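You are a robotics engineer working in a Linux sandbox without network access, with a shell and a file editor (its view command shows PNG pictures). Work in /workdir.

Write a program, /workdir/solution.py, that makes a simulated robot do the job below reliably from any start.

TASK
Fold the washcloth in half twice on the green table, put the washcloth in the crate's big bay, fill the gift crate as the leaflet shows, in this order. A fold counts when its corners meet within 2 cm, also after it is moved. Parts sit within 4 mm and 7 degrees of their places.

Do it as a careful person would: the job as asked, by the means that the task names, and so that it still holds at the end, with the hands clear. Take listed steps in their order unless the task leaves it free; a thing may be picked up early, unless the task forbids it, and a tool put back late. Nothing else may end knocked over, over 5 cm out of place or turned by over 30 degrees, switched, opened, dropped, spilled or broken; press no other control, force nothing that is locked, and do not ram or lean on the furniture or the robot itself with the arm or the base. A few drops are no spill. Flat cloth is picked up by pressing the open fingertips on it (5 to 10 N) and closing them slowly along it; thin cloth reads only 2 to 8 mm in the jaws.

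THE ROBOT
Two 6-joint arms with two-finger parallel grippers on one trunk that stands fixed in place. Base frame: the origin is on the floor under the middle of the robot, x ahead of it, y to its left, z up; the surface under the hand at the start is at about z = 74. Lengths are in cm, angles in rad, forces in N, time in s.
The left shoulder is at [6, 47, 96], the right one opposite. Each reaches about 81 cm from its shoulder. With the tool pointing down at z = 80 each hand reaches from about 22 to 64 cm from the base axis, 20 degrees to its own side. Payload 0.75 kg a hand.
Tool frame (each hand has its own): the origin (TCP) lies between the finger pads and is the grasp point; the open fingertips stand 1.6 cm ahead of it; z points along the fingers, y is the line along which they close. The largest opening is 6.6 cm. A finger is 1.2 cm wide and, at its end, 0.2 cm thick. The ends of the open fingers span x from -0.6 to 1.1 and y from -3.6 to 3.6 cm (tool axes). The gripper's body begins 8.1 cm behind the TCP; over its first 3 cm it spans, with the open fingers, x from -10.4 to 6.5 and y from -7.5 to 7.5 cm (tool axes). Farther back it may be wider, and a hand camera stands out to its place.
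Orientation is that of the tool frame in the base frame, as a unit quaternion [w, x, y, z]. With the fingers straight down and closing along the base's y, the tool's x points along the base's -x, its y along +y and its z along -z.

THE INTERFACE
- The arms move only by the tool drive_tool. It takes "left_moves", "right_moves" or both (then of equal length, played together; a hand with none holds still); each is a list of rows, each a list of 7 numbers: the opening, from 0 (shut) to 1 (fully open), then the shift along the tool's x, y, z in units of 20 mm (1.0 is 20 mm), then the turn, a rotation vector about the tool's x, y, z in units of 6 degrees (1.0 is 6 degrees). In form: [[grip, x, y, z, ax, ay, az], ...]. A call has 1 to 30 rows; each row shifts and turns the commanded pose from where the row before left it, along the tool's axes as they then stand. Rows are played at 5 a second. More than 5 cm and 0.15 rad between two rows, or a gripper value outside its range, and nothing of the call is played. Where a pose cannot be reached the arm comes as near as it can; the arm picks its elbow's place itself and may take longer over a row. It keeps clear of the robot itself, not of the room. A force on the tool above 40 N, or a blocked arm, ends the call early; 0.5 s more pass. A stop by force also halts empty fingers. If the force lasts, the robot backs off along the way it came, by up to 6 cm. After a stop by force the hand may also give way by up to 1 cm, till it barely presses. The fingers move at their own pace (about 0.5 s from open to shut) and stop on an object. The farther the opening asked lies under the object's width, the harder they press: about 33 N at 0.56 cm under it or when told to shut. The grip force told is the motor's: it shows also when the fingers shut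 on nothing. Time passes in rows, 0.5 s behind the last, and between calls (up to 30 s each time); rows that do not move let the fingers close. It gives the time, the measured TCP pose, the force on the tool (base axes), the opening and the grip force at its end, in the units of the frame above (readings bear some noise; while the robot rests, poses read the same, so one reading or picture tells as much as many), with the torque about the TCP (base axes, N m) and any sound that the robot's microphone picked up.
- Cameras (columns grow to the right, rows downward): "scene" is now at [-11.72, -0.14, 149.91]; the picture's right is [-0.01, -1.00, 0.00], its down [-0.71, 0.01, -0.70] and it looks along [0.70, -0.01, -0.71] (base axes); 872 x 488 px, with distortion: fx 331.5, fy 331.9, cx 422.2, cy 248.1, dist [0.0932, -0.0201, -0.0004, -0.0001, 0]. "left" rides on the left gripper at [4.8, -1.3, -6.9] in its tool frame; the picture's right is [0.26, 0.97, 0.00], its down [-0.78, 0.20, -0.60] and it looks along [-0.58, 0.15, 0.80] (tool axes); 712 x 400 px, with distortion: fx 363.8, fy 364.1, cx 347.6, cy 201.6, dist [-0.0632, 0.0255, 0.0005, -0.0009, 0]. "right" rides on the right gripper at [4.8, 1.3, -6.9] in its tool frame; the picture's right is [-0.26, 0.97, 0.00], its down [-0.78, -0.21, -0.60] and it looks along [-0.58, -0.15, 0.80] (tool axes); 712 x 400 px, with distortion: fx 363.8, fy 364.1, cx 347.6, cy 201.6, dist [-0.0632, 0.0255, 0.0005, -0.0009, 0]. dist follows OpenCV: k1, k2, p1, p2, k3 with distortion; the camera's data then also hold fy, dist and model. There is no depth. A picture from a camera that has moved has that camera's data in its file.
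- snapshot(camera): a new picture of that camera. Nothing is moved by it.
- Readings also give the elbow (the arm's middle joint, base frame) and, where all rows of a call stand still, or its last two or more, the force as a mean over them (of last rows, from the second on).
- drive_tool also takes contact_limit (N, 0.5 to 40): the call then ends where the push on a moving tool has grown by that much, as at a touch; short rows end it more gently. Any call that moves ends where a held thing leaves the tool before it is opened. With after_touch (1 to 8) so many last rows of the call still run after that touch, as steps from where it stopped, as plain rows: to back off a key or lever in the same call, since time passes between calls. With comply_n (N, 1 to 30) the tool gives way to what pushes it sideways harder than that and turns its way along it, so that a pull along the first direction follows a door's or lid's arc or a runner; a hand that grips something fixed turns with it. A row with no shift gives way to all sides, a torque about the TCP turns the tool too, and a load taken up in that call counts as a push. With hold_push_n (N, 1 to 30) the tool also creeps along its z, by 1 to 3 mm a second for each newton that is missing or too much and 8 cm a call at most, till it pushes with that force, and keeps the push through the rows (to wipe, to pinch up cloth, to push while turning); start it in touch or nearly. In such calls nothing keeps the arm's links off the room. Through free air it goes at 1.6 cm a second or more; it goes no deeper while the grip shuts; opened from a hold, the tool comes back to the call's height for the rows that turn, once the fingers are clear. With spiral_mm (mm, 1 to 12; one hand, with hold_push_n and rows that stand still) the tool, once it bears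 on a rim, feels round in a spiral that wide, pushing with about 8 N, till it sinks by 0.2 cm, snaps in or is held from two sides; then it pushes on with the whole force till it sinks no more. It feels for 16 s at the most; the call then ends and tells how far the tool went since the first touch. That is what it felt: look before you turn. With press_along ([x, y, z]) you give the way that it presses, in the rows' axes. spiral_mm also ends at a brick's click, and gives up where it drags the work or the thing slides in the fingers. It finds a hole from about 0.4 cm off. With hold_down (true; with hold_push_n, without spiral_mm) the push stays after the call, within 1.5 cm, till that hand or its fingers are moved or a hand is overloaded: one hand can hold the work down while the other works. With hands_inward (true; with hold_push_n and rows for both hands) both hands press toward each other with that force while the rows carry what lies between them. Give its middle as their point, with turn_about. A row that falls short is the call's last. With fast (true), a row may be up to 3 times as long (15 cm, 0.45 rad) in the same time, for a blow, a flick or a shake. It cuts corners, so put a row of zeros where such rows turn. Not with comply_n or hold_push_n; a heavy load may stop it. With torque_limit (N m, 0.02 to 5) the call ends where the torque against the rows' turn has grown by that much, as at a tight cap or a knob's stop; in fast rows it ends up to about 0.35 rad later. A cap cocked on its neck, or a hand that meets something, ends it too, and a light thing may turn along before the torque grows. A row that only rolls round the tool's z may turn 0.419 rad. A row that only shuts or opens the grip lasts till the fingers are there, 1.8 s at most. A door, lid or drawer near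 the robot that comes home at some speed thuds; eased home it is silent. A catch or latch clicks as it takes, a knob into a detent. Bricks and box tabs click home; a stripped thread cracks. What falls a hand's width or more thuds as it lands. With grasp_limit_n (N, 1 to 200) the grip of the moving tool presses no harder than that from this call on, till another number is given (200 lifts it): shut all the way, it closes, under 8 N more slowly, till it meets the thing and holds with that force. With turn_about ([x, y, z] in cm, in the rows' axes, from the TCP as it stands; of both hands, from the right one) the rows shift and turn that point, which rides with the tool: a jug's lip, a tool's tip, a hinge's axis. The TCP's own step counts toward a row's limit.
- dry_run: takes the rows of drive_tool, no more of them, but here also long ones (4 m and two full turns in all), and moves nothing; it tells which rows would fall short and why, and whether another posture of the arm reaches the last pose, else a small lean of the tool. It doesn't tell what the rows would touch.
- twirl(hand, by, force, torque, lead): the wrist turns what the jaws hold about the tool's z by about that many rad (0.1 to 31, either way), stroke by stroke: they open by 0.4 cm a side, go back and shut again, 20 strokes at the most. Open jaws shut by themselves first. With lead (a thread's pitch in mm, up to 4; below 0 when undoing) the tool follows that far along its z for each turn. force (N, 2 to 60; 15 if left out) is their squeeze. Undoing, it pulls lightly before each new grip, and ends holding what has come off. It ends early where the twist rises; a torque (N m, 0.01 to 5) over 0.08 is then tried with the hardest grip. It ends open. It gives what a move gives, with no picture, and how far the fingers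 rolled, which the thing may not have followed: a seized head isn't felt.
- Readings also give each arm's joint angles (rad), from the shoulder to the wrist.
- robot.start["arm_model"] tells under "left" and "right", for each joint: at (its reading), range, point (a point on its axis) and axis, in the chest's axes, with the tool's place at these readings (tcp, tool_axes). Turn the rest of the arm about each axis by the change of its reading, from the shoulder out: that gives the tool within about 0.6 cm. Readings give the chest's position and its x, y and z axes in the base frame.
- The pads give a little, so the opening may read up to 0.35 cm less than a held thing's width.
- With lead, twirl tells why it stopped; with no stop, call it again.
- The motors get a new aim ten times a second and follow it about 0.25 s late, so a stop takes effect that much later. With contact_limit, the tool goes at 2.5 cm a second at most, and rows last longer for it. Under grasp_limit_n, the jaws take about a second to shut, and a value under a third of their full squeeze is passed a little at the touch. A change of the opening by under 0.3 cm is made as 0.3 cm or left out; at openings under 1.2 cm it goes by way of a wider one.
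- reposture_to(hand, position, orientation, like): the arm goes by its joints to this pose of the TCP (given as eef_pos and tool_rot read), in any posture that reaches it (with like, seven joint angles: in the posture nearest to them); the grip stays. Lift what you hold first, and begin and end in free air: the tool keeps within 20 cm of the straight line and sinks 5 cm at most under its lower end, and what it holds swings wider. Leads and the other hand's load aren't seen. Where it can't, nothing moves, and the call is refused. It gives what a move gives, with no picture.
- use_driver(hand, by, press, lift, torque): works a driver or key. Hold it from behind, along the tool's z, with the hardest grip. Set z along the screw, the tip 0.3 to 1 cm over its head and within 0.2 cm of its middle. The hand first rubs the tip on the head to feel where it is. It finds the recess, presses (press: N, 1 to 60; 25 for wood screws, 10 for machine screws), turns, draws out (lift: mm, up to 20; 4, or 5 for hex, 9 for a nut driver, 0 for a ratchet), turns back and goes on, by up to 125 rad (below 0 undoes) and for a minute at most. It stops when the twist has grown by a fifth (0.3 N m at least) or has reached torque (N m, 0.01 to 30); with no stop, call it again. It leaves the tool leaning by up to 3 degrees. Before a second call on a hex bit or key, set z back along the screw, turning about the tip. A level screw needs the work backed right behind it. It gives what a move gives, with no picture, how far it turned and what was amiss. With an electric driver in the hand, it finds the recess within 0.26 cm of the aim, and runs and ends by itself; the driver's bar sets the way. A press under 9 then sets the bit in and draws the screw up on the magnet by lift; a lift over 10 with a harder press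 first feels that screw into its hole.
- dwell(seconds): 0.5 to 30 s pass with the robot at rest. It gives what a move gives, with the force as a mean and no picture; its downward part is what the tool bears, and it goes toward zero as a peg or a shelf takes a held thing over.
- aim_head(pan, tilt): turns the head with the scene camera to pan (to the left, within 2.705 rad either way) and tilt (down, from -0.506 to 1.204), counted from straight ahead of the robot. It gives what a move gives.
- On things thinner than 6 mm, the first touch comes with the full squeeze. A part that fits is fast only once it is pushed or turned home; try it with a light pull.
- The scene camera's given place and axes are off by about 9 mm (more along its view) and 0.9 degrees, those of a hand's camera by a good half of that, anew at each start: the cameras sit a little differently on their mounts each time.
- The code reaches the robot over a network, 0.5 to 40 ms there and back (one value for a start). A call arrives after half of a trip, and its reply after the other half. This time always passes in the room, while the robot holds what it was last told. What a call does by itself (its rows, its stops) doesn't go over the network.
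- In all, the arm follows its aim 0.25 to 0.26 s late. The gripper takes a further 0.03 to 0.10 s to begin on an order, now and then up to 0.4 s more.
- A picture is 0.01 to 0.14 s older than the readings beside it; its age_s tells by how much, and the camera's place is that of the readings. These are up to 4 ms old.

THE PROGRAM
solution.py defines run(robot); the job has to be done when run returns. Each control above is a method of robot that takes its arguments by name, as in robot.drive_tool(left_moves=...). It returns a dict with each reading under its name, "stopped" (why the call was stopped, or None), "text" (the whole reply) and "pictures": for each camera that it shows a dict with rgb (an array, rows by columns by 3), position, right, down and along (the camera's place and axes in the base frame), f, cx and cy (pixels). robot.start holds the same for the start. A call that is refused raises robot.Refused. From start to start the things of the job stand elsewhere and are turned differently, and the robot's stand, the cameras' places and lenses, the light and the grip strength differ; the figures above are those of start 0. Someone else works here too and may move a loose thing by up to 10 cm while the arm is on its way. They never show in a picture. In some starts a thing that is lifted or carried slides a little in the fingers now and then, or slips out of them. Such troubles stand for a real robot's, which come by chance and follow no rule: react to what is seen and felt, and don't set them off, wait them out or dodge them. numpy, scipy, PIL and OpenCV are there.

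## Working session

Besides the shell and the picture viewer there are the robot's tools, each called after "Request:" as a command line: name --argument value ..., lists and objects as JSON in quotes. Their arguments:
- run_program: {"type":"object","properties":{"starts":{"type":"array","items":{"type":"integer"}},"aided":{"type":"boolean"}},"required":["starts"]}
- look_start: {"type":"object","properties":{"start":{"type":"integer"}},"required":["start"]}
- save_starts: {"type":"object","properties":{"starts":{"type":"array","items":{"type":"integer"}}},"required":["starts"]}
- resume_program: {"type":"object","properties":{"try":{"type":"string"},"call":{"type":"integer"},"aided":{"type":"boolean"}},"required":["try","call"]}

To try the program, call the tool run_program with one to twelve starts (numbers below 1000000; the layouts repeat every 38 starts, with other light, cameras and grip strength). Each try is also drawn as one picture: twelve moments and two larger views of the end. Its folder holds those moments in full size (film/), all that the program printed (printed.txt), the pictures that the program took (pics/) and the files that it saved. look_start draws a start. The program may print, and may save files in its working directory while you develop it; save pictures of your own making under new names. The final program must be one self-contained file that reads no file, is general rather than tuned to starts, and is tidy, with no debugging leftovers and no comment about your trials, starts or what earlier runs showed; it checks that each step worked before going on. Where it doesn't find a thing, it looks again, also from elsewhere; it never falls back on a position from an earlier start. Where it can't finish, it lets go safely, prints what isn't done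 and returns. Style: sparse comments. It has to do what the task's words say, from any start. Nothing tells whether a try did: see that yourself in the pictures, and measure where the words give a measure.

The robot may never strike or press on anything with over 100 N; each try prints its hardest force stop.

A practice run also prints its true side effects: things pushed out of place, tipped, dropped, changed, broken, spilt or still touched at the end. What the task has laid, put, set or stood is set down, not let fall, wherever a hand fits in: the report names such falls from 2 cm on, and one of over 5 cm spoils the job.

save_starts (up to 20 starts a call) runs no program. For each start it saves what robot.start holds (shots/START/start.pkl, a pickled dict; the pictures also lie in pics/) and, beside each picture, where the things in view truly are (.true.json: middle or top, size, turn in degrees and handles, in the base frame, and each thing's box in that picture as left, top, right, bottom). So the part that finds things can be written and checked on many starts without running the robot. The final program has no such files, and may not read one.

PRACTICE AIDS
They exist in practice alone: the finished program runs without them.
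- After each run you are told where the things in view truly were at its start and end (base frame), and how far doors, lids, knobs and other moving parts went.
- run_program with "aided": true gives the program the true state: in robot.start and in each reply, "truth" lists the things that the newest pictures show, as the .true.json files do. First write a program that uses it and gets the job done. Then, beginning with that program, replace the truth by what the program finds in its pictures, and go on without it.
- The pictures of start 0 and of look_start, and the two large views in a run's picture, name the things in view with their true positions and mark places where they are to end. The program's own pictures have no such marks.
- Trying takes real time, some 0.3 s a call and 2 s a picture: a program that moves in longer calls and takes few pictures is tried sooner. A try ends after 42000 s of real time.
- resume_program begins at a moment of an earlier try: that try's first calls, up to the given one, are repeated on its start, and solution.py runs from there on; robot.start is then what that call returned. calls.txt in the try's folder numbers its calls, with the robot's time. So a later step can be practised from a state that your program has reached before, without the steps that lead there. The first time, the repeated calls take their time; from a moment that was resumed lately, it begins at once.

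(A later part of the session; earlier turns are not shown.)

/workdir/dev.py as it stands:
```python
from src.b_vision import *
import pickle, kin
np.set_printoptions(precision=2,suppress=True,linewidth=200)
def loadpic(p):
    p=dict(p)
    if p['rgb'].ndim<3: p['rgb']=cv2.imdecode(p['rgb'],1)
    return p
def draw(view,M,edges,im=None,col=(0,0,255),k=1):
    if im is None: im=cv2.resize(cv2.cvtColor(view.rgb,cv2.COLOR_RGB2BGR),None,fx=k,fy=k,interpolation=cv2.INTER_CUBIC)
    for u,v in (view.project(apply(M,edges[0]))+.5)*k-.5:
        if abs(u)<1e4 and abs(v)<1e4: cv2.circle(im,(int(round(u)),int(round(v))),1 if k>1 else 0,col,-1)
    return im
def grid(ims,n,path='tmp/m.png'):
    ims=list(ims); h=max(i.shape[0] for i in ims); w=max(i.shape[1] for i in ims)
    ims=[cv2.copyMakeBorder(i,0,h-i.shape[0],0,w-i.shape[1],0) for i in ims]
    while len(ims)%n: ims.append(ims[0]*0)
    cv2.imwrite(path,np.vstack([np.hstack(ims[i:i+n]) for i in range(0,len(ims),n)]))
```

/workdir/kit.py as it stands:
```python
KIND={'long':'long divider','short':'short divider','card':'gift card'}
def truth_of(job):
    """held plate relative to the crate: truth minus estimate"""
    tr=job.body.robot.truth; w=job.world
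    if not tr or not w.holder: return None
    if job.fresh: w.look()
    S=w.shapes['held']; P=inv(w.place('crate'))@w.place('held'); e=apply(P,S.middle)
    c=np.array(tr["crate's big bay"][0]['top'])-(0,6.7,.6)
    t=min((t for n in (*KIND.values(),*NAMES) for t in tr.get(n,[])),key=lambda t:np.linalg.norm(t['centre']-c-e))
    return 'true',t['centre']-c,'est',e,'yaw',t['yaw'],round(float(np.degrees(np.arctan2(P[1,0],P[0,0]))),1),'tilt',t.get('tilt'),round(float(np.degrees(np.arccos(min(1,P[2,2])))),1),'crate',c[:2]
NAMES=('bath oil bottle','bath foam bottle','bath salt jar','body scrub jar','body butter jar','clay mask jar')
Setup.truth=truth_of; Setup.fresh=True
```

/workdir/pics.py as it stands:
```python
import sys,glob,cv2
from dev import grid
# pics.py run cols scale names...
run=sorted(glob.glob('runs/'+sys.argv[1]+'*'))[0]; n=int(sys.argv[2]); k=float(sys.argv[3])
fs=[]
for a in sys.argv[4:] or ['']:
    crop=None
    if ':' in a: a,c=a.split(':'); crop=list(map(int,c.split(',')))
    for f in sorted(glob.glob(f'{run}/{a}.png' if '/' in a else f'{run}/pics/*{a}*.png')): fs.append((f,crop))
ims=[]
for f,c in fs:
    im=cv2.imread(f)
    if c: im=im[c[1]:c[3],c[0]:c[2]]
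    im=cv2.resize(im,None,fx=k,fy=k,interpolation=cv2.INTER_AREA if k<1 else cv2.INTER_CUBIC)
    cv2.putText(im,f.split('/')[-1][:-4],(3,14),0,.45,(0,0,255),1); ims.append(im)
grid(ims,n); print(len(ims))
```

```bash
cd /workdir; d=$(ls -d runs/* | tail -1) && echo $d && cut -c1-230 $d/log.txt; ls $d/pics | grep png | tr '\n' ' '
```

```text
runs/034_start0
022 observe rack left 0.85 [-0.04  0.14 -0.07  0.   -0.    0.01]
026 left grip [ 0.02  0.09  0.19 -0.    0.01 -0.01] 0.18
029 drawn (true [ 4.  61.2  7.2] est [ 3.94 61.25  7.12] yaw -107.00 -107.80 tilt 1 0.50 crate [ 38.3 -30. ])
032 observe held None 0.96 [ 0.02  0.04 -0.08  0.   -0.   -0.  ]
033 observe held right 0.82 [ 0.23 -0.04 -0.31 -0.   -0.01 -0.  ]
037 right grip None [-0.11 -0.01 -0.07 -0.   -0.   -0.  ] 0.18
039 handed (true [-5.1 31.1  7.8] est [-4.98 31.05  7.68] yaw -90.00 -89.90 tilt 1 0.70 crate [ 38.3 -30. ])
040 CHECKPOINT handed0 call 40
046 observe crate None 0.99 [ 0.01  0.02  0.    0.   -0.    0.  ]
046 observe held None 0.77 [-0.28  0.09  0.05  0.01  0.01 -0.  ]
046 observe crate right 1.00 [ 0.07 -0.04  0.06  0.   -0.   -0.  ]
046 observe held right 0.74 [-0.08  0.01  0.03 -0.   -0.    0.  ]
047 hover (true [ -0.1 -10.2   9.3] est [ -0.03 -10.21   9.34] yaw 180.00 179.90 tilt 6 5.90 crate [ 38.3 -30. ])
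054 entry None [-0.19 -0.05 -0.12  0.   -0.01 -0.01] [1.5 0.2 2. ] (true [  0.1 -10.1   7.7] est [  0.13 -10.15   7.76] yaw -179.00 -179.50 tilt 6 6.40 crate [ 38.3 -30. ])
056 entry None [-0.17 -0.09  0.06 -0.   -0.01 -0.  ] [ 4.   0.6 -1.1] (true [ -0.3 -10.2   7.4] est [ -0.23 -10.18   7.48] yaw 180.00 -180.00 tilt 6 6.30 crate [ 38.3 -30. ])
058 entry None [-0.01 -0.07 -0.02  0.   -0.    0.  ] [-2.1 -0.2 -0.3] (true [ -0.1 -10.2   6.5] est [ -0.21 -10.17   6.52] yaw 180.00 180.00 tilt 0 0.10 crate [ 38.2 -30. ])
060 entry None [ 0.06 -0.07 -0.02  0.    0.   -0.  ] [-2.6  1.2  0.9] (true [  0.  -10.2   6. ] est [ -0.07 -10.17   6.  ] yaw 180.00 -179.90 tilt 0 0.20 crate [ 38.2 -30. ])
062 seat None [-0.24 -0.02 -0.04  0.   -0.   -0.  ] [-1.3  1.8  1.5] (true [  0.2 -10.1   2.7] est [  0.23 -10.12   2.69] yaw -180.00 -179.80 tilt 0 0.20 crate [ 38.3 -30. ])
064 CHECKPOINT in0 call 64
066 observe rack left 0.85 [-0.01  0.06 -0.12 -0.    0.    0.01]
070 left grip [0.13 0.06 0.07 0.   0.   0.  ] 0.18
073 drawn (true [ 0.4 65.7  7.5] est [ 0.4  65.76  7.49] yaw -108.00 -108.20 tilt 0 0.20 crate [ 38.3 -30. ])
076 observe held None 1.00 [ 0.03 -0.06  0.06 -0.   -0.01  0.  ]
077 observe held right 0.97 [-0.07  0.07 -0.09  0.01  0.   -0.  ]
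081 right grip None [ 0.23  0.04  0.2   0.    0.01 -0.  ] 0.18
083 handed (true [-4.9 33.3  8.3] est [-4.74 33.31  8.23] yaw -89.00 -89.40 tilt 0 0.10 crate [ 38.3 -30. ])
084 CHECKPOINT handed1 call 84
088 observe crate None 0.97 [ 0.05 -0.02  0.02 -0.   -0.    0.  ]
088 observe held None 0.81 [ 0.18  0.    0.03  0.   -0.    0.  ]
088 observe crate right 0.78 [ 0.12 -0.19 -0.07  0.   -0.01  0.  ]
088 observe held right 0.86 [-0.18 -0.    0.07  0.    0.   -0.  ]
089 hover (true [  3.1 -10.2   9.4] est [  3.07 -10.25   9.6 ] yaw -90.00 -89.80 tilt 9 8.90 crate [ 38.3 -30. ])
096 entry None [-0.13 -0.08 -0.16  0.   -0.    0.  ] [0.3 0.2 2.1] (true [  3.4 -10.1   7.6] est [  3.34 -10.19   7.76] yaw -90.00 -90.10 tilt 9 9.20 crate [ 38.3 -30. ])
098 entry None [-0.37  0.1   0.01  0.   -0.    0.  ] [ 1.  -0.4  2.1] (true [  3.3 -10.2   7.4] est [  3.16 -10.31   7.6 ] yaw -90.00 -90.10 tilt 9 9.30 crate [ 38.3 -30. ])
100 entry None [-0.06  0.27  0.11 -0.01 -0.    0.  ] [ 4.  -0.3 -1.8] (true [  3.1 -10.2   6.2] est [  2.98 -10.24   6.41] yaw -90.00 -90.10 tilt 1 0.60 crate [ 38.3 -30. ])
102 entry None [-0.03  0.01 -0.1   0.   -0.    0.  ] [-0.2 -1.5  2.1] (true [  3.4 -10.    6. ] est [  3.26 -10.09   6.12] yaw -90.00 -90.20 tilt 0 0.20 crate [ 38.3 -30. ])
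104 seat None [-0.06  0.11 -0.24  0.   -0.    0.  ] [-2.  -0.9  9.1] (true [  3.3 -10.    2.7] est [  3.17 -10.08   2.87] yaw -90.00 -90.30 tilt 0 0.30 crate [ 38.3 -30. ])
106 CHECKPOINT in1 call 106
029_left.png 037_scene.png 038_left.png 040_scene.png 041_right.png 048_scene.png 049_right.png 055_scene.png 056_right.png 057_scene.png 065_scene.png 067_scene.png 069_scene.png 071_scene.png 073_scene.png 074_right.png 078_left.png 086_scene.png 087_left.png 089_scene.png 090_right.png 097_scene.png 098_right.png 102_scene.png 103_right.png 104_scene.png 112_scene.png 114_scene.png 116_scene.png 118_scene.png 120_scene.png 121_right.png 
```

```bash
cd /workdir; python3 pics.py 034 3 0.7 029_left 038_left 041_right 049_right 056_right 074_right 090_right 103_right 121_right; cp tmp/m.png tmp/a.png; python3 pics.py 034 3 2 040_scene:300,170,550,350 055_scene:450,140,700,320 102_scene:450,140,700,320; python3 -c "
import cv2,numpy as np
a,b=cv2.imread('tmp/a.png'),cv2.imread('tmp/m.png'); W=max(a.shape[1],b.shape[1]); cv2.imwrite('tmp/m.png',np.vstack([np.pad(x,((0,0),(0,W-x.shape[1]),(0,0))) for x in (a,b)]))"
```

```text
9
3
```

View /workdir/tmp/m.png

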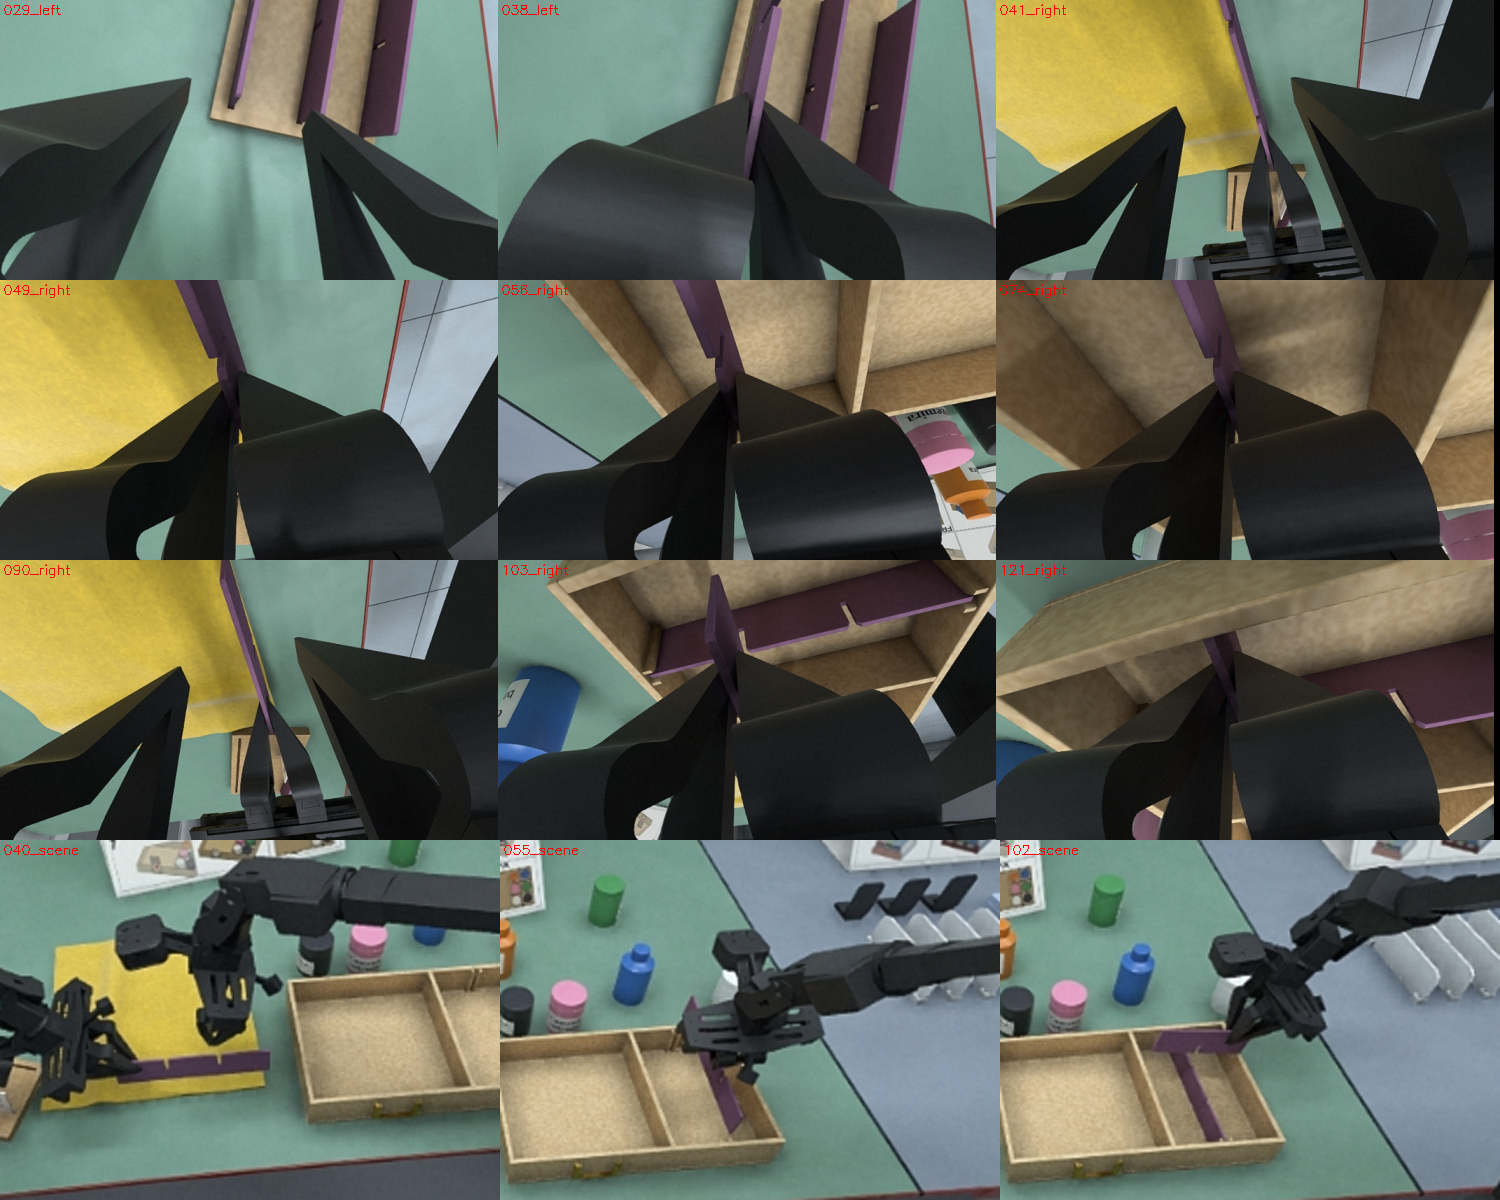

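```bash
cd /workdir; ls; wc -l src/*.py; cat build.sh; cat res.sh; cat spy.py; cat kit.py; cat m22.py
```

```text
__pycache__
build.sh
build0.sh
cl.py
cl2.py
dev.py
kin.py
kit.py
lib0.py
m1.py
m10.py
m11.py
m12.py
m13.py
m14.py
m15.py
m16.py
m17.py
m18.py
m19.py
m2.py
m20.py
m21.py
m22.py
m3.py
m4.py
m5.py
m6.py
m7.py
m8.py
m9.py
m_cal.py
m_fr.py
off.py
pics
pics.py
rect.py
res.sh
runs
sheet.py
shots
solution.py
spy.py
src
start0
t1.py
t10.py
t11.py
t12.py
t13.py
t14.py
t15.py
t16.py
t17.py
t18.py
t19.py
t2.py
t20.py
t21.py
t22.py
t23.py
t24.py
t25.py
t26.py
t3.py
t4.py
t5.py
t6.py
t7.py
t8.py
t9.py
tmp
truth.py
   70 src/a_base.py
  313 src/b_vision.py
  275 src/c_robot.py
  273 src/d_world.py
  134 src/e_setup.py
  258 src/f_cloth.py
  115 src/g_plates.py
 1438 total
#!/bin/bash
# build.sh [extra files...]: concatenates src/*.py (and dev mains) into solution.py
python3 - "$@" <<'PY'
import sys,glob,re
parts=[]
for f in sorted(glob.glob('src/[a-z]_*.py'))+sys.argv[1:]:
    t=''.join(l for l in open(f) if not l.startswith('from src.'))
    parts.append(t.strip('\n'))
open('solution.py','w').write('\n\n\n'.join(parts)+'\n')
PY
python3 -m py_compile solution.py && wc -l solution.py
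#!/bin/bash
# res.sh RUN tag : embeds a checkpoint in tmp/res.py
python3 - $1 $2 <<'PY'
import sys,glob,base64,re
d=sorted(glob.glob('runs/'+sys.argv[1]+'*'))[0]
n=re.findall(r'CHECKPOINT '+sys.argv[2]+r' call (\d+)',open(d+'/log.txt').read())[-1]
b=base64.b64encode(open(f'{d}/cp_{sys.argv[2]}.pkl','rb').read()).decode()
open('tmp/res.py','w').write(f'''BLOB = "{b}"
def resumed(robot, cls):
    import base64
    job = cls.__new__(cls); keep = robot.start
    if 'left_joint angles' not in keep: robot.start = robot.dwell(seconds=0.5)
    job.__init__(robot); restore(job, base64.b64decode(BLOB), {n} + robot.n)
    return job
''')
print('resume',d,'call',n)
PY
import pickle, time, traceback, os
np.set_printoptions(precision=2, suppress=True, linewidth=220)
LOG = open('log.txt', 'w'); TIMES = open('times.txt', 'w')
def fmt(w):
    if isinstance(w, (float, np.floating)): return f'{w:.2f}'
    if isinstance(w, np.ndarray): return np.array2string(w, precision=2).replace('\n', '')
    if isinstance(w, (list, tuple)): return '(' + ' '.join(map(fmt, w)) + ')'
    return str(w)
class Spy:
    def __init__(s, robot): s.r, s.start, s.Refused, s.n, s.last, s.truth = robot, robot.start, robot.Refused, 0, robot.start, {}; s.keep(robot.start)
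    def keep(s, r):
        t = r.get('truth')
        if t:
            new = {}
            for x in (t['things'] if isinstance(t, dict) else t): new.setdefault(x['name'], []).append(x)
            s.truth.update(new)
    def __getattr__(s, name):
        def f(**k):
            s.n += 1; t0 = time.time()
            try: r = getattr(s.r, name)(**k)
            except s.Refused as e:
                note('REFUSED', name, e); raise
            s.keep(r); TIMES.write(f"{s.n} {name} {r.get('time', 0):.1f} {time.time() - t0:.1f} {time.time() % 1e4:.0f}\n"); TIMES.flush()
            if 'time' in r: s.last = r
            if r.get('stopped'): note('STOPPED', name, r['stopped'])
            return r
        return f
SPY = [None]
def note(*w):
    LOG.write(f'{SPY[0].n:03d} ' + ' '.join(map(fmt, w)) + '\n'); LOG.flush()
Body.note = lambda self, *w: note(*w)
def checkpoint(job, tag):
    r = job.body.robot; job.body.robot = None
    pickle.dump(job.__dict__, open(f'cp_{tag}.pkl', 'wb')) if False else pickle.dump(dump(job), open(f'cp_{tag}.pkl', 'wb'))
    job.body.robot = r; note('CHECKPOINT', tag, 'call', r.n)
def dump(job):
    import copy
    plain = lambda o: {k: v for k, v in o.__dict__.items() if is_plain(v)}
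    return dict(job=plain(job), world=plain(job.world), body=plain(job.body), arms=[plain(a) for a in job.arms], holder=job.world.holder and job.world.holder.name, shapes={k:(v.boxes,v.tubes,v.step) for k,v in job.world.shapes.items()})
def is_plain(v):
    if isinstance(v, dict): return all(is_plain(k) and is_plain(x) for k, x in v.items())
    if isinstance(v, (list, tuple, set)): return all(map(is_plain, v))
    return v is None or isinstance(v, (np.ndarray, np.generic, str, int, float, bool))
def restore(job, path, call):
    d = pickle.loads(path); d['body'].pop('robot', None)
    if len(d['world']['x'])==48: d['world']['x']=np.r_[d['world']['x'],np.zeros(6)]; d['world']['cov']=np.pad(d['world']['cov'],(0,6)); d['world']['tones']=d['body'].pop('tones')
    for k,v in d.get('shapes',{}).items(): job.world.shapes[k]=Shape(*v)
    job.__dict__.update(d['job']); job.world.__dict__.update(d['world']); job.body.__dict__.update(d['body'])
    for a, x in zip(job.arms, d['arms']):
        a.__dict__.update(x); a.error = job.world.x[PARTS[a.name]]
    job.world.holder=getattr(job,d['holder']) if d.get('holder') else None
    job.body.robot.n = call
def guarded(f):
    def run(robot):
        SPY[0] = Spy(robot)
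        try: f(SPY[0])
        except Exception:
            LOG.write(traceback.format_exc()); LOG.flush(); print(traceback.format_exc()[-300:])
    return run
KIND={'long':'long divider','short':'short divider','card':'gift card'}
def truth_of(job):
    """held plate relative to the crate: truth minus estimate"""
    tr=job.body.robot.truth; w=job.world
    if not tr or not w.holder: return None
    if job.fresh: w.look()
    S=w.shapes['held']; P=inv(w.place('crate'))@w.place('held'); e=apply(P,S.middle)
    c=np.array(tr["crate's big bay"][0]['top'])-(0,6.7,.6)
    t=min((t for n in (*KIND.values(),*NAMES) for t in tr.get(n,[])),key=lambda t:np.linalg.norm(t['centre']-c-e))
    return 'true',t['centre']-c,'est',e,'yaw',t['yaw'],round(float(np.degrees(np.arctan2(P[1,0],P[0,0]))),1),'tilt',t.get('tilt'),round(float(np.degrees(np.arccos(min(1,P[2,2])))),1),'crate',c[:2]
NAMES=('bath oil bottle','bath foam bottle','bath salt jar','body scrub jar','body butter jar','clay mask jar')
Setup.truth=truth_of; Setup.fresh=True
@guarded
def run(robot):
    job=resumed(robot,Fitting)
    for i in (0,1):
        kind=SLOTS[i][0]
        job.draw_plate(i); note('drawn',job.truth()); job.world.look(job.left)
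        if not job.hand_over(kind): return
        note('handed',job.truth()); job.world.look(job.right); checkpoint(job,f'handed{i}')
        job.insert(kind,SEATS[i]); checkpoint(job,f'in{i}')
```

```bash
cd /workdir; cat src/a_base.py src/b_vision.py
```

```text
from itertools import product

import numpy as np
import cv2
from scipy.spatial import cKDTree
from scipy.spatial.transform import Rotation

TABLE = 74.0
DOWN = np.diag([-1.0, 1.0, -1.0])
SIDE = {"left": 1.0, "right": -1.0}
X, Y, Z = np.eye(3)


def vec(*v):
    return np.array(v, float)


def unit(v):
    return v / (np.linalg.norm(v, axis=-1, keepdims=True) + 1e-12)


def rexp(v):
    return cv2.Rodrigues(np.asarray(v, float))[0]


def rlog(R):
    return Rotation.from_matrix(R).as_rotvec()


def rx(deg):
    return rexp(X * np.radians(deg))


def ry(deg):
    return rexp(Y * np.radians(deg))


def rz(deg):
    return rexp(Z * np.radians(deg))


def pose(p=(0, 0, 0), R=np.eye(3)):
    T = np.eye(4)
    T[:3, :3], T[:3, 3] = R, p
    return T


def inv(T):
    return pose(-T[:3, :3].T @ T[:3, 3], T[:3, :3].T)


def apply(T, P):
    return np.asarray(P, float) @ T[:3, :3].T + T[:3, 3]


def twist(v):
    return pose(v[:3], rexp(v[3:]))


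def untwist(T):
    return np.r_[T[:3, 3], rlog(T[:3, :3])]


def shifted(T, d):
    return pose(T[:3, 3] + d, T[:3, :3])


def blend(A, B, t):
    R = A[:3, :3] @ rexp(t * rlog(A[:3, :3].T @ B[:3, :3]))
    return pose(A[:3, 3] + t * (B[:3, 3] - A[:3, 3]), R)
from src.a_base import *


# Pictures and edge fitting

PAINT = {
    "table": ((112, 156, 135),) * 2,
    "wood": ((208, 180, 135), (128, 96, 58)),
    "rack": ((165, 132, 95), (100, 76, 50)),
    "purple": ((118, 76, 116), (68, 38, 64)),
    "card": ((225, 222, 212), (165, 160, 150)),
    "brass": ((190, 150, 45), (105, 80, 22)),
    "cloth": ((222, 196, 62), (170, 145, 40)),
    "orange": ((235, 140, 55), (170, 90, 25)),
    "blue": ((75, 120, 200), (35, 70, 140)),
    "pink": ((232, 150, 190), (165, 95, 125)),
    "green": ((80, 165, 95), (42, 105, 55)),
    "white": ((232, 236, 238), (165, 170, 168)),
    "black": ((62, 66, 72), (28, 31, 33)),
    "finger": ((30, 32, 32),) * 2,
}


# Log red/green, log blue/green, and the range of log brightness, all against the table's colour
TONES = (("table", 0, 0, -0.9, 0.4), ("cloth", 0.41, -0.87, -1.2, 0.5), ("cloth", 0.36, -0.6, -0.8, 0.5),
         ("wood", 0.46, -0.23, -1.0, 0.5), ("orange", 0.78, -0.75, -0.9, 0.3), ("orange", 0.66, -0.34, 0, 0.4),
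         ("blue", -0.3, 0.57, -0.9, 0.1), ("pink", 0.65, 0.28, -0.35, 0.6), ("purple", 0.62, 0.33, -1.6, -0.45),
         ("green", -0.31, -0.35, -1.0, 0.1), ("white", 0.24, 0.1, -0.05, 0.9), ("black", 0.2, 0.15, -2.5, -0.6))


def tones(img):
    log = np.log(img + 2)
    return np.stack([log[..., 0] - log[..., 1], log[..., 2] - log[..., 1], log.mean(-1)], -1)


class View:
    """One picture with its lens; points are in the camera's own frame."""

    def __init__(self, picture):
        self.rgb = np.ascontiguousarray(picture["rgb"][..., :3])
        self.h, self.w = self.rgb.shape[:2]
        self.f = vec(picture["f"], picture.get("fy", picture["f"]))
        self.c = vec(picture["cx"], picture["cy"]) - 0.5
        self.dist = np.array(picture.get("dist", np.zeros(5)), float)
        U, _, V = np.linalg.svd(np.array([picture["right"], picture["down"], picture["along"]], float).T)
        self.told = pose(picture["position"], U @ V)
        self.img = self.rgb.astype(np.float32)
        self.free = np.ones((self.h, self.w), bool)
        self.label = self.arm = None

    def cover(self, P):
        """Leaves out what lies behind a convex body."""
        uv = self.project(P[np.hypot(P[:, 0], P[:, 1]) < 1.7 * P[:, 2]])
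        if len(uv) > 2:
            mask, hull = np.zeros((self.h, self.w), np.uint8), cv2.convexHull(uv.round().astype(np.int32))
            cv2.fillConvexPoly(mask, hull, 1)
            self.free &= cv2.polylines(mask, [hull], True, 1, 6) == 0

    def table_tone(self):
        """The table's colour, from the part of it within reach, and how much of that shows."""
        P = np.stack(np.meshgrid(np.arange(28, 85.0), np.arange(-55, 45.0), [TABLE]), -1).reshape(-1, 3)
        C = apply(inv(self.told), P)
        uv = self.project(C)
        tone = tones(self.sample(uv[self.sees(uv) & (C[:, 2] > 2)], cv2.blur(self.img, (3, 3))))
        middle = vec(-0.3, -0.14, 4.8)
        for width in (0.17, 0.1, 0.06):
            m = (np.abs(tone - middle) < (width, width, 0.7)).all(1)
            middle = np.median(tone[m], 0) if m.any() else middle
        return middle, m.sum()

    def sort_colours(self, table):
        tone = tones(cv2.GaussianBlur(self.img, (0, 0), 0.8)) - table.astype(np.float32)
        gap = np.array([np.hypot(np.hypot(tone[..., 0] - a, tone[..., 1] - b),
                                 0.5 * (tone[..., 2] - np.clip(tone[..., 2], low, high)))
                        for _, a, b, low, high in TONES])
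        self.label = np.where((gap.min(0) < 0.25) & self.free, gap.argmin(0), -1)

    def shows(self, camera, P, *paints):
        """For points in the base frame: 1 where the picture has one of the paints."""
        C = apply(inv(camera), P)
        uv = self.project(C)
        return self.sample(uv, self.mask(*paints).astype(np.float32)) * (self.sees(uv, 0) & (C[..., 2] > 1))

    def mask(self, *paints):
        return np.isin(self.label, [i for i, tone in enumerate(TONES) if tone[0] in paints])

    def project(self, P):
        P = np.asarray(P, float)
        n = P[..., :2] / np.maximum(P[..., 2:], 1e-3)
        r2 = np.minimum((n * n).sum(-1), 3.0)
        k1, k2, p1, p2, k3 = self.dist
        x, y = np.clip(n[..., 0], -2, 2), np.clip(n[..., 1], -2, 2)
        skew = np.stack([2 * p1 * x * y + p2 * (r2 + 2 * x * x), p1 * (r2 + 2 * y * y) + 2 * p2 * x * y], -1)
        return (n * (1 + r2 * (k1 + r2 * (k2 + r2 * k3)))[..., None] + skew) * self.f + self.c

    def rays(self, uv):
        uv = np.asarray(uv, float)
        d = np.concatenate([(uv - self.c) / self.f, np.ones(uv.shape[:-1] + (1,))], -1)
        for _ in range(8):
            d[..., :2] += 0.9 * (uv - self.project(d)) / self.f
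        return unit(d)

    def sees(self, uv, margin=3):
        u, v = uv[..., 0], uv[..., 1]
        inside = (u > margin) & (v > margin) & (u < self.w - 1 - margin) & (v < self.h - 1 - margin)
        return inside & self.free[np.clip(v, 0, self.h - 1).astype(int), np.clip(u, 0, self.w - 1).astype(int)]

    def sample(self, uv, img=None):
        img = self.img if img is None else img
        flat = np.asarray(uv, np.float32).reshape(-1, 2)
        n = len(flat)
        grid = np.zeros((-(-max(n, 1) // 512) * 512, 2), np.float32)
        grid[:n] = flat
        out = cv2.remap(img, grid.reshape(-1, 512, 2), None, cv2.INTER_LINEAR, borderMode=cv2.BORDER_REPLICATE)
        return out.reshape((-1,) + img.shape[2:])[:n].reshape(uv.shape[:-1] + img.shape[2:])


class Shape:
    """Boxes (x0, x1, y0, y1, z0, z1, paint) and upright cylinders (radius, z0, z1, paint)."""

    def __init__(self, boxes=(), tubes=(), step=0.5):
        self.boxes, self.tubes = list(boxes), list(tubes)
        P, D = [np.zeros((0, 3))], [np.zeros((0, 3))]
        for box in self.boxes:
            span = np.reshape(box[:6], (3, 2)).astype(float)
            for a in range(3):
                length = span[a, 1] - span[a, 0]
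                n = max(1, int(round(length / step)))
                for u in span[(a + 1) % 3]:
                    for v in span[(a + 2) % 3]:
                        p = np.zeros((n, 3))
                        p[:, a] = span[a, 0] + (np.arange(n) + 0.5) * length / n
                        p[:, (a + 1) % 3], p[:, (a + 2) % 3] = u, v
                        P.append(p)
                        D.append(np.tile(np.eye(3)[a], (n, 1)))
        for r, z0, z1, _ in self.tubes:
            a = np.linspace(0, 2 * np.pi, int(2 * np.pi * r / step) + 1)[1:]
            for z in (z0, z1):
                P.append(np.c_[r * np.cos(a), r * np.sin(a), np.full(len(a), z)])
                D.append(np.c_[-np.sin(a), np.cos(a), 0 * a])
        self.P, self.D, self.step = np.vstack(P), np.vstack(D), step
        self.middle = (self.P.min(0) + self.P.max(0)) / 2
        self.radius = np.linalg.norm(self.P - self.middle, axis=1).max()

    def edges(self, eye):
        P, D = [self.P], [self.D]
        for r, z0, z1, _ in self.tubes:
            d = np.hypot(eye[0], eye[1])
            z = np.arange(z0 + self.step / 2, z1, self.step)
            for s in (-1, 1) if d > r else ():
                a = np.arctan2(eye[1], eye[0]) + s * np.arccos(r / d)
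                P.append(np.c_[np.full(len(z), r * np.cos(a)), np.full(len(z), r * np.sin(a)), z])
                D.append(np.tile(Z, (len(z), 1)))
        return np.vstack(P), np.vstack(D)

    def distance(self, P):
        """Signed distance from each point to the nearest solid."""
        gaps = [np.abs(P - np.reshape(b[:6], (3, 2)).mean(1)) - np.ptp(np.reshape(b[:6], (3, 2)), axis=1) / 2
                for b in self.boxes]
        gaps += [np.c_[np.hypot(P[:, 0], P[:, 1]) - r, np.abs(P[:, 2] - (z0 + z1) / 2) - (z1 - z0) / 2]
                 for r, z0, z1, _ in self.tubes]
        return np.min([np.linalg.norm(np.maximum(g, 0), axis=1) + np.minimum(g.max(1), 0) for g in gaps], 0)

    def hits(self, o, d):
        """Yields depth, face axis and paint of each solid along the rays."""
        d = np.where(np.abs(d) < 1e-9, 1e-9, d)
        for box in self.boxes:
            a, b = (np.array(box[0:6:2]) - o) / d, (np.array(box[1:6:2]) - o) / d
            near = np.minimum(a, b)
            t = near.max(1)
            yield np.where((t < np.maximum(a, b).min(1)) & (t > 0), t, np.inf), near.argmax(1), box[6]
        for r, z0, z1, paint in self.tubes:
            A, B = (d[:, :2] ** 2).sum(1), d[:, :2] @ o[:2]
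            disc = B * B - A * (o[:2] @ o[:2] - r * r)
            root = np.sqrt(np.maximum(disc, 0))
            a, b = (z0 - o[2]) / d[:, 2], (z1 - o[2]) / d[:, 2]
            side, cap = (-B - root) / A, np.minimum(a, b)
            t = np.maximum(side, cap)
            hit = (disc > 0) & (t > 0) & (t < np.minimum((root - B) / A, np.maximum(a, b)))
            yield np.where(hit, t, np.inf), np.where(cap > side, 2, 0), paint


def cast(camera, rays, scene):
    """Depth, expected colour and index of the thing that each ray meets first."""
    down = (rays @ camera[:3, :3].T)[:, 2]
    depth = np.where(down < -1e-3, (TABLE - camera[2, 3]) / np.minimum(down, -1e-3), 1e3) + 0.02
    colour = np.tile(vec(*PAINT["table"][0]), (len(rays), 1))
    index = np.full(len(rays), -1)
    for k, (shape, T) in enumerate(scene):
        M = inv(T) @ camera
        for t, axis, paint in shape.hits(M[:3, 3], rays @ M[:3, :3].T):
            m = t < depth
            depth[m], index[m] = t[m], k
            colour[m] = np.array(PAINT[paint])[(axis[m] != 2).astype(int)]
    return depth, colour, index


def image_normals(view, P, D):
    uv = view.project(P)
    t = unit(view.project(P + 0.01 * D) - uv)
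    return uv, np.stack([-t[:, 1], t[:, 0]], -1)


def visible_edges(view, camera, shape, T, others=(), margin=3):
    """Edge points of a shape that should show, with the colour step across each."""
    M = inv(camera) @ T
    P, D = shape.edges(inv(M)[:3, 3])
    C = apply(M, P)
    uv, n = image_normals(view, C, D @ M[:3, :3].T)
    m = (C[:, 2] > 2) & (view.sees(uv, margin) | (margin < 0)) & (apply(T, P)[:, 2] > TABLE + 0.7)
    P, D, C, uv, n = P[m], D[m], C[m], uv[m], n[m]
    scene = [(shape, T), *others]
    (d0, c0, i0), (d1, c1, i1) = (cast(camera, view.rays(uv + s * 0.4 * n), scene) for s in (-1, 1))
    far = np.linalg.norm(C, axis=1)
    slack = 0.25 + 0.015 * far
    own = ((i0 == 0) & (np.abs(d0 - far) < slack)) | ((i1 == 0) & (np.abs(d1 - far) < slack))
    m = own & (np.minimum(d0, d1) > far - slack) & (np.linalg.norm(c1 - c0, axis=1) > 25)
    return P[m], D[m], (c1 - c0)[m]


def find_steps(view, uv, n, step, reach):
    """Offset along each normal to the expected colour step, and how clear it is."""
    s = np.arange(-reach - 2, reach + 2.01, 0.5)
    line = uv[:, None] + s[:, None] * n[:, None]
    t = np.stack([n[:, 1], -n[:, 0]], -1)[:, None]
    profile = sum(view.sample(line + k * t) for k in (-2, -1, 0, 1, 2)) / 5
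    slope = profile[:, 3:] + profile[:, 2:-1] - profile[:, 1:-2] - profile[:, :-3]
    s = (s[1:-2] + s[2:-1]) / 2
    size = np.linalg.norm(step, axis=1)
    along = np.einsum("ijk,ik->ij", slope, step / size[:, None])
    g = (along - 0.5 * np.sqrt(np.maximum((slope ** 2).sum(-1) - along ** 2, 0))) / size[:, None]
    peak = (g[:, 1:-1] >= g[:, :-2]) & (g[:, 1:-1] > g[:, 2:])
    merit = np.where(peak, np.minimum(g[:, 1:-1], 0.6) * np.exp(-0.7 * (s[1:-1] / reach) ** 2), -1)
    i, k = np.arange(len(uv)), merit.argmax(1) + 1
    a, b, c = along[i, k - 1], along[i, k], along[i, k + 1]
    offset = s[k] + 0.5 * np.clip(0.5 * (a - c) / np.minimum(a - 2 * b + c, -1e-6), -1, 1)
    good = (merit.max(1) > 0) & view.sees(uv + offset[:, None] * n)
    return offset, np.where(good, np.clip((g[i, k] - 0.06) / 0.25, 0, 1), 0)


def edge_terms(view, M, edges, reach):
    """Pixel offsets of the edges, their weights, and their slopes against a twist of the shape."""
    P, D, step = edges
    R = M[:3, :3]
    C = apply(M, P)
    uv, n = image_normals(view, C, D @ R.T)
    offset, clear = find_steps(view, uv, n, step, reach)
    G = np.stack([((view.project(C + 0.01 * R[:, a]) - uv) * n).sum(1) * 100 for a in range(3)], -1)
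    return offset, clear, np.c_[G, np.cross(P, G)]


def fit_edges(view, M, edges, cov, reaches=(8, 5, 3, 2, 2), expected=None):
    """Refines a shape's pose M in the camera; cov is the doubt about the expected pose, in the shape's frame.
    Gives the pose, the information that the picture holds on it and the share of edges found."""
    start, prior = M if expected is None else expected, np.linalg.inv(cov)
    info, share = np.zeros((6, 6)), 0.0
    if len(edges[0]) < 6:
        return M, info, share
    for reach in reaches:
        offset, clear, J = edge_terms(view, M, edges, reach)
        x0, x = untwist(inv(start) @ M), np.zeros(6)
        for scale in (reach / 2, reach / 4, reach / 4):
            w = clear / (1 + ((offset - J @ x) / scale) ** 2) ** 2 / (0.35 * reach) ** 2
            info = (J * w[:, None]).T @ J
            x = np.linalg.solve(info + prior, J.T @ (w * offset) - prior @ x0)
        M = M @ twist(x)
        share = np.mean((clear > 0.15) & (np.abs(offset - J @ x) < 1.0))
    return M, info, share


def search_edges(view, M, edges, cov, count=6):
    """Poses within cov at which the picture shows most of the expected colour steps."""
    rng = np.random.default_rng(0)
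    pick = rng.permutation(len(edges[0]))[:160]
    P, D, step = (e[pick] for e in edges)
    _, n = image_normals(view, apply(M, P), D @ M[:3, :3].T)
    step = unit(step).astype(np.float32)
    root = np.linalg.cholesky(cov)
    spread = np.median(np.std([view.project(apply(M @ twist(root @ z), P)) for z in rng.normal(size=(20, 6))], 0))
    zs = rng.normal(size=(2500, 6)) * 1.2
    for blur, width in ((spread / 5, 0.3), (spread / 9, 0.15), (spread / 16, 0.07), (spread / 25, 0)):
        blur = max(blur, 1.0)
        soft = cv2.GaussianBlur(view.img, (0, 0), blur * 0.7)
        x = zs @ root.T
        C = np.einsum("kij,nj->kni", Rotation.from_rotvec(x[:, 3:]).as_matrix(), P) + x[:, None, :3]
        uv = view.project(apply(M, C))
        g = view.sample(uv + blur * n, soft) - view.sample(uv - blur * n, soft)
        along = (g * step).sum(-1)
        match = np.clip(along - 0.5 * np.sqrt(np.maximum((g * g).sum(-1) - along ** 2, 0)), -15, 40) / 40
        score = (match * view.sees(uv)).mean(1) - 0.002 * (zs * zs).sum(1)
        zs = zs[np.argsort(-score)]
        if width:
            zs = np.vstack([zs[:40], np.repeat(zs[:40], 25, 0) + width * rng.normal(size=(1000, 6))])
    keep = [zs[0]]
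    for z in zs[1:200]:
        if len(keep) < count and min(np.linalg.norm(z - k) for k in keep) > 0.8:
            keep.append(z)
    return [M @ twist(root @ z) for z in keep]


def match_shape(view, shape, T, expected, cov, others=(), reach=8):
    """Fits a shape that stands at T and is expected, with doubt cov, at a pose in the camera."""
    def edges(M):
        return visible_edges(view, T @ inv(M), shape, T, others)

    first = edges(expected)
    if len(first[0]) < 12:
        return expected, np.zeros((6, 6)), 0.0
    best = fit_edges(view, expected, first, cov, (reach, 0.6 * reach, 3, 2, 2))
    if best[2] < 0.8:
        for M in search_edges(view, expected, first, cov):
            best = max(best, fit_edges(view, M, edges(M), cov, expected=expected), key=lambda fit: fit[2])
    return fit_edges(view, best[0], edges(best[0]), cov, (3, 2, 2), expected)
```

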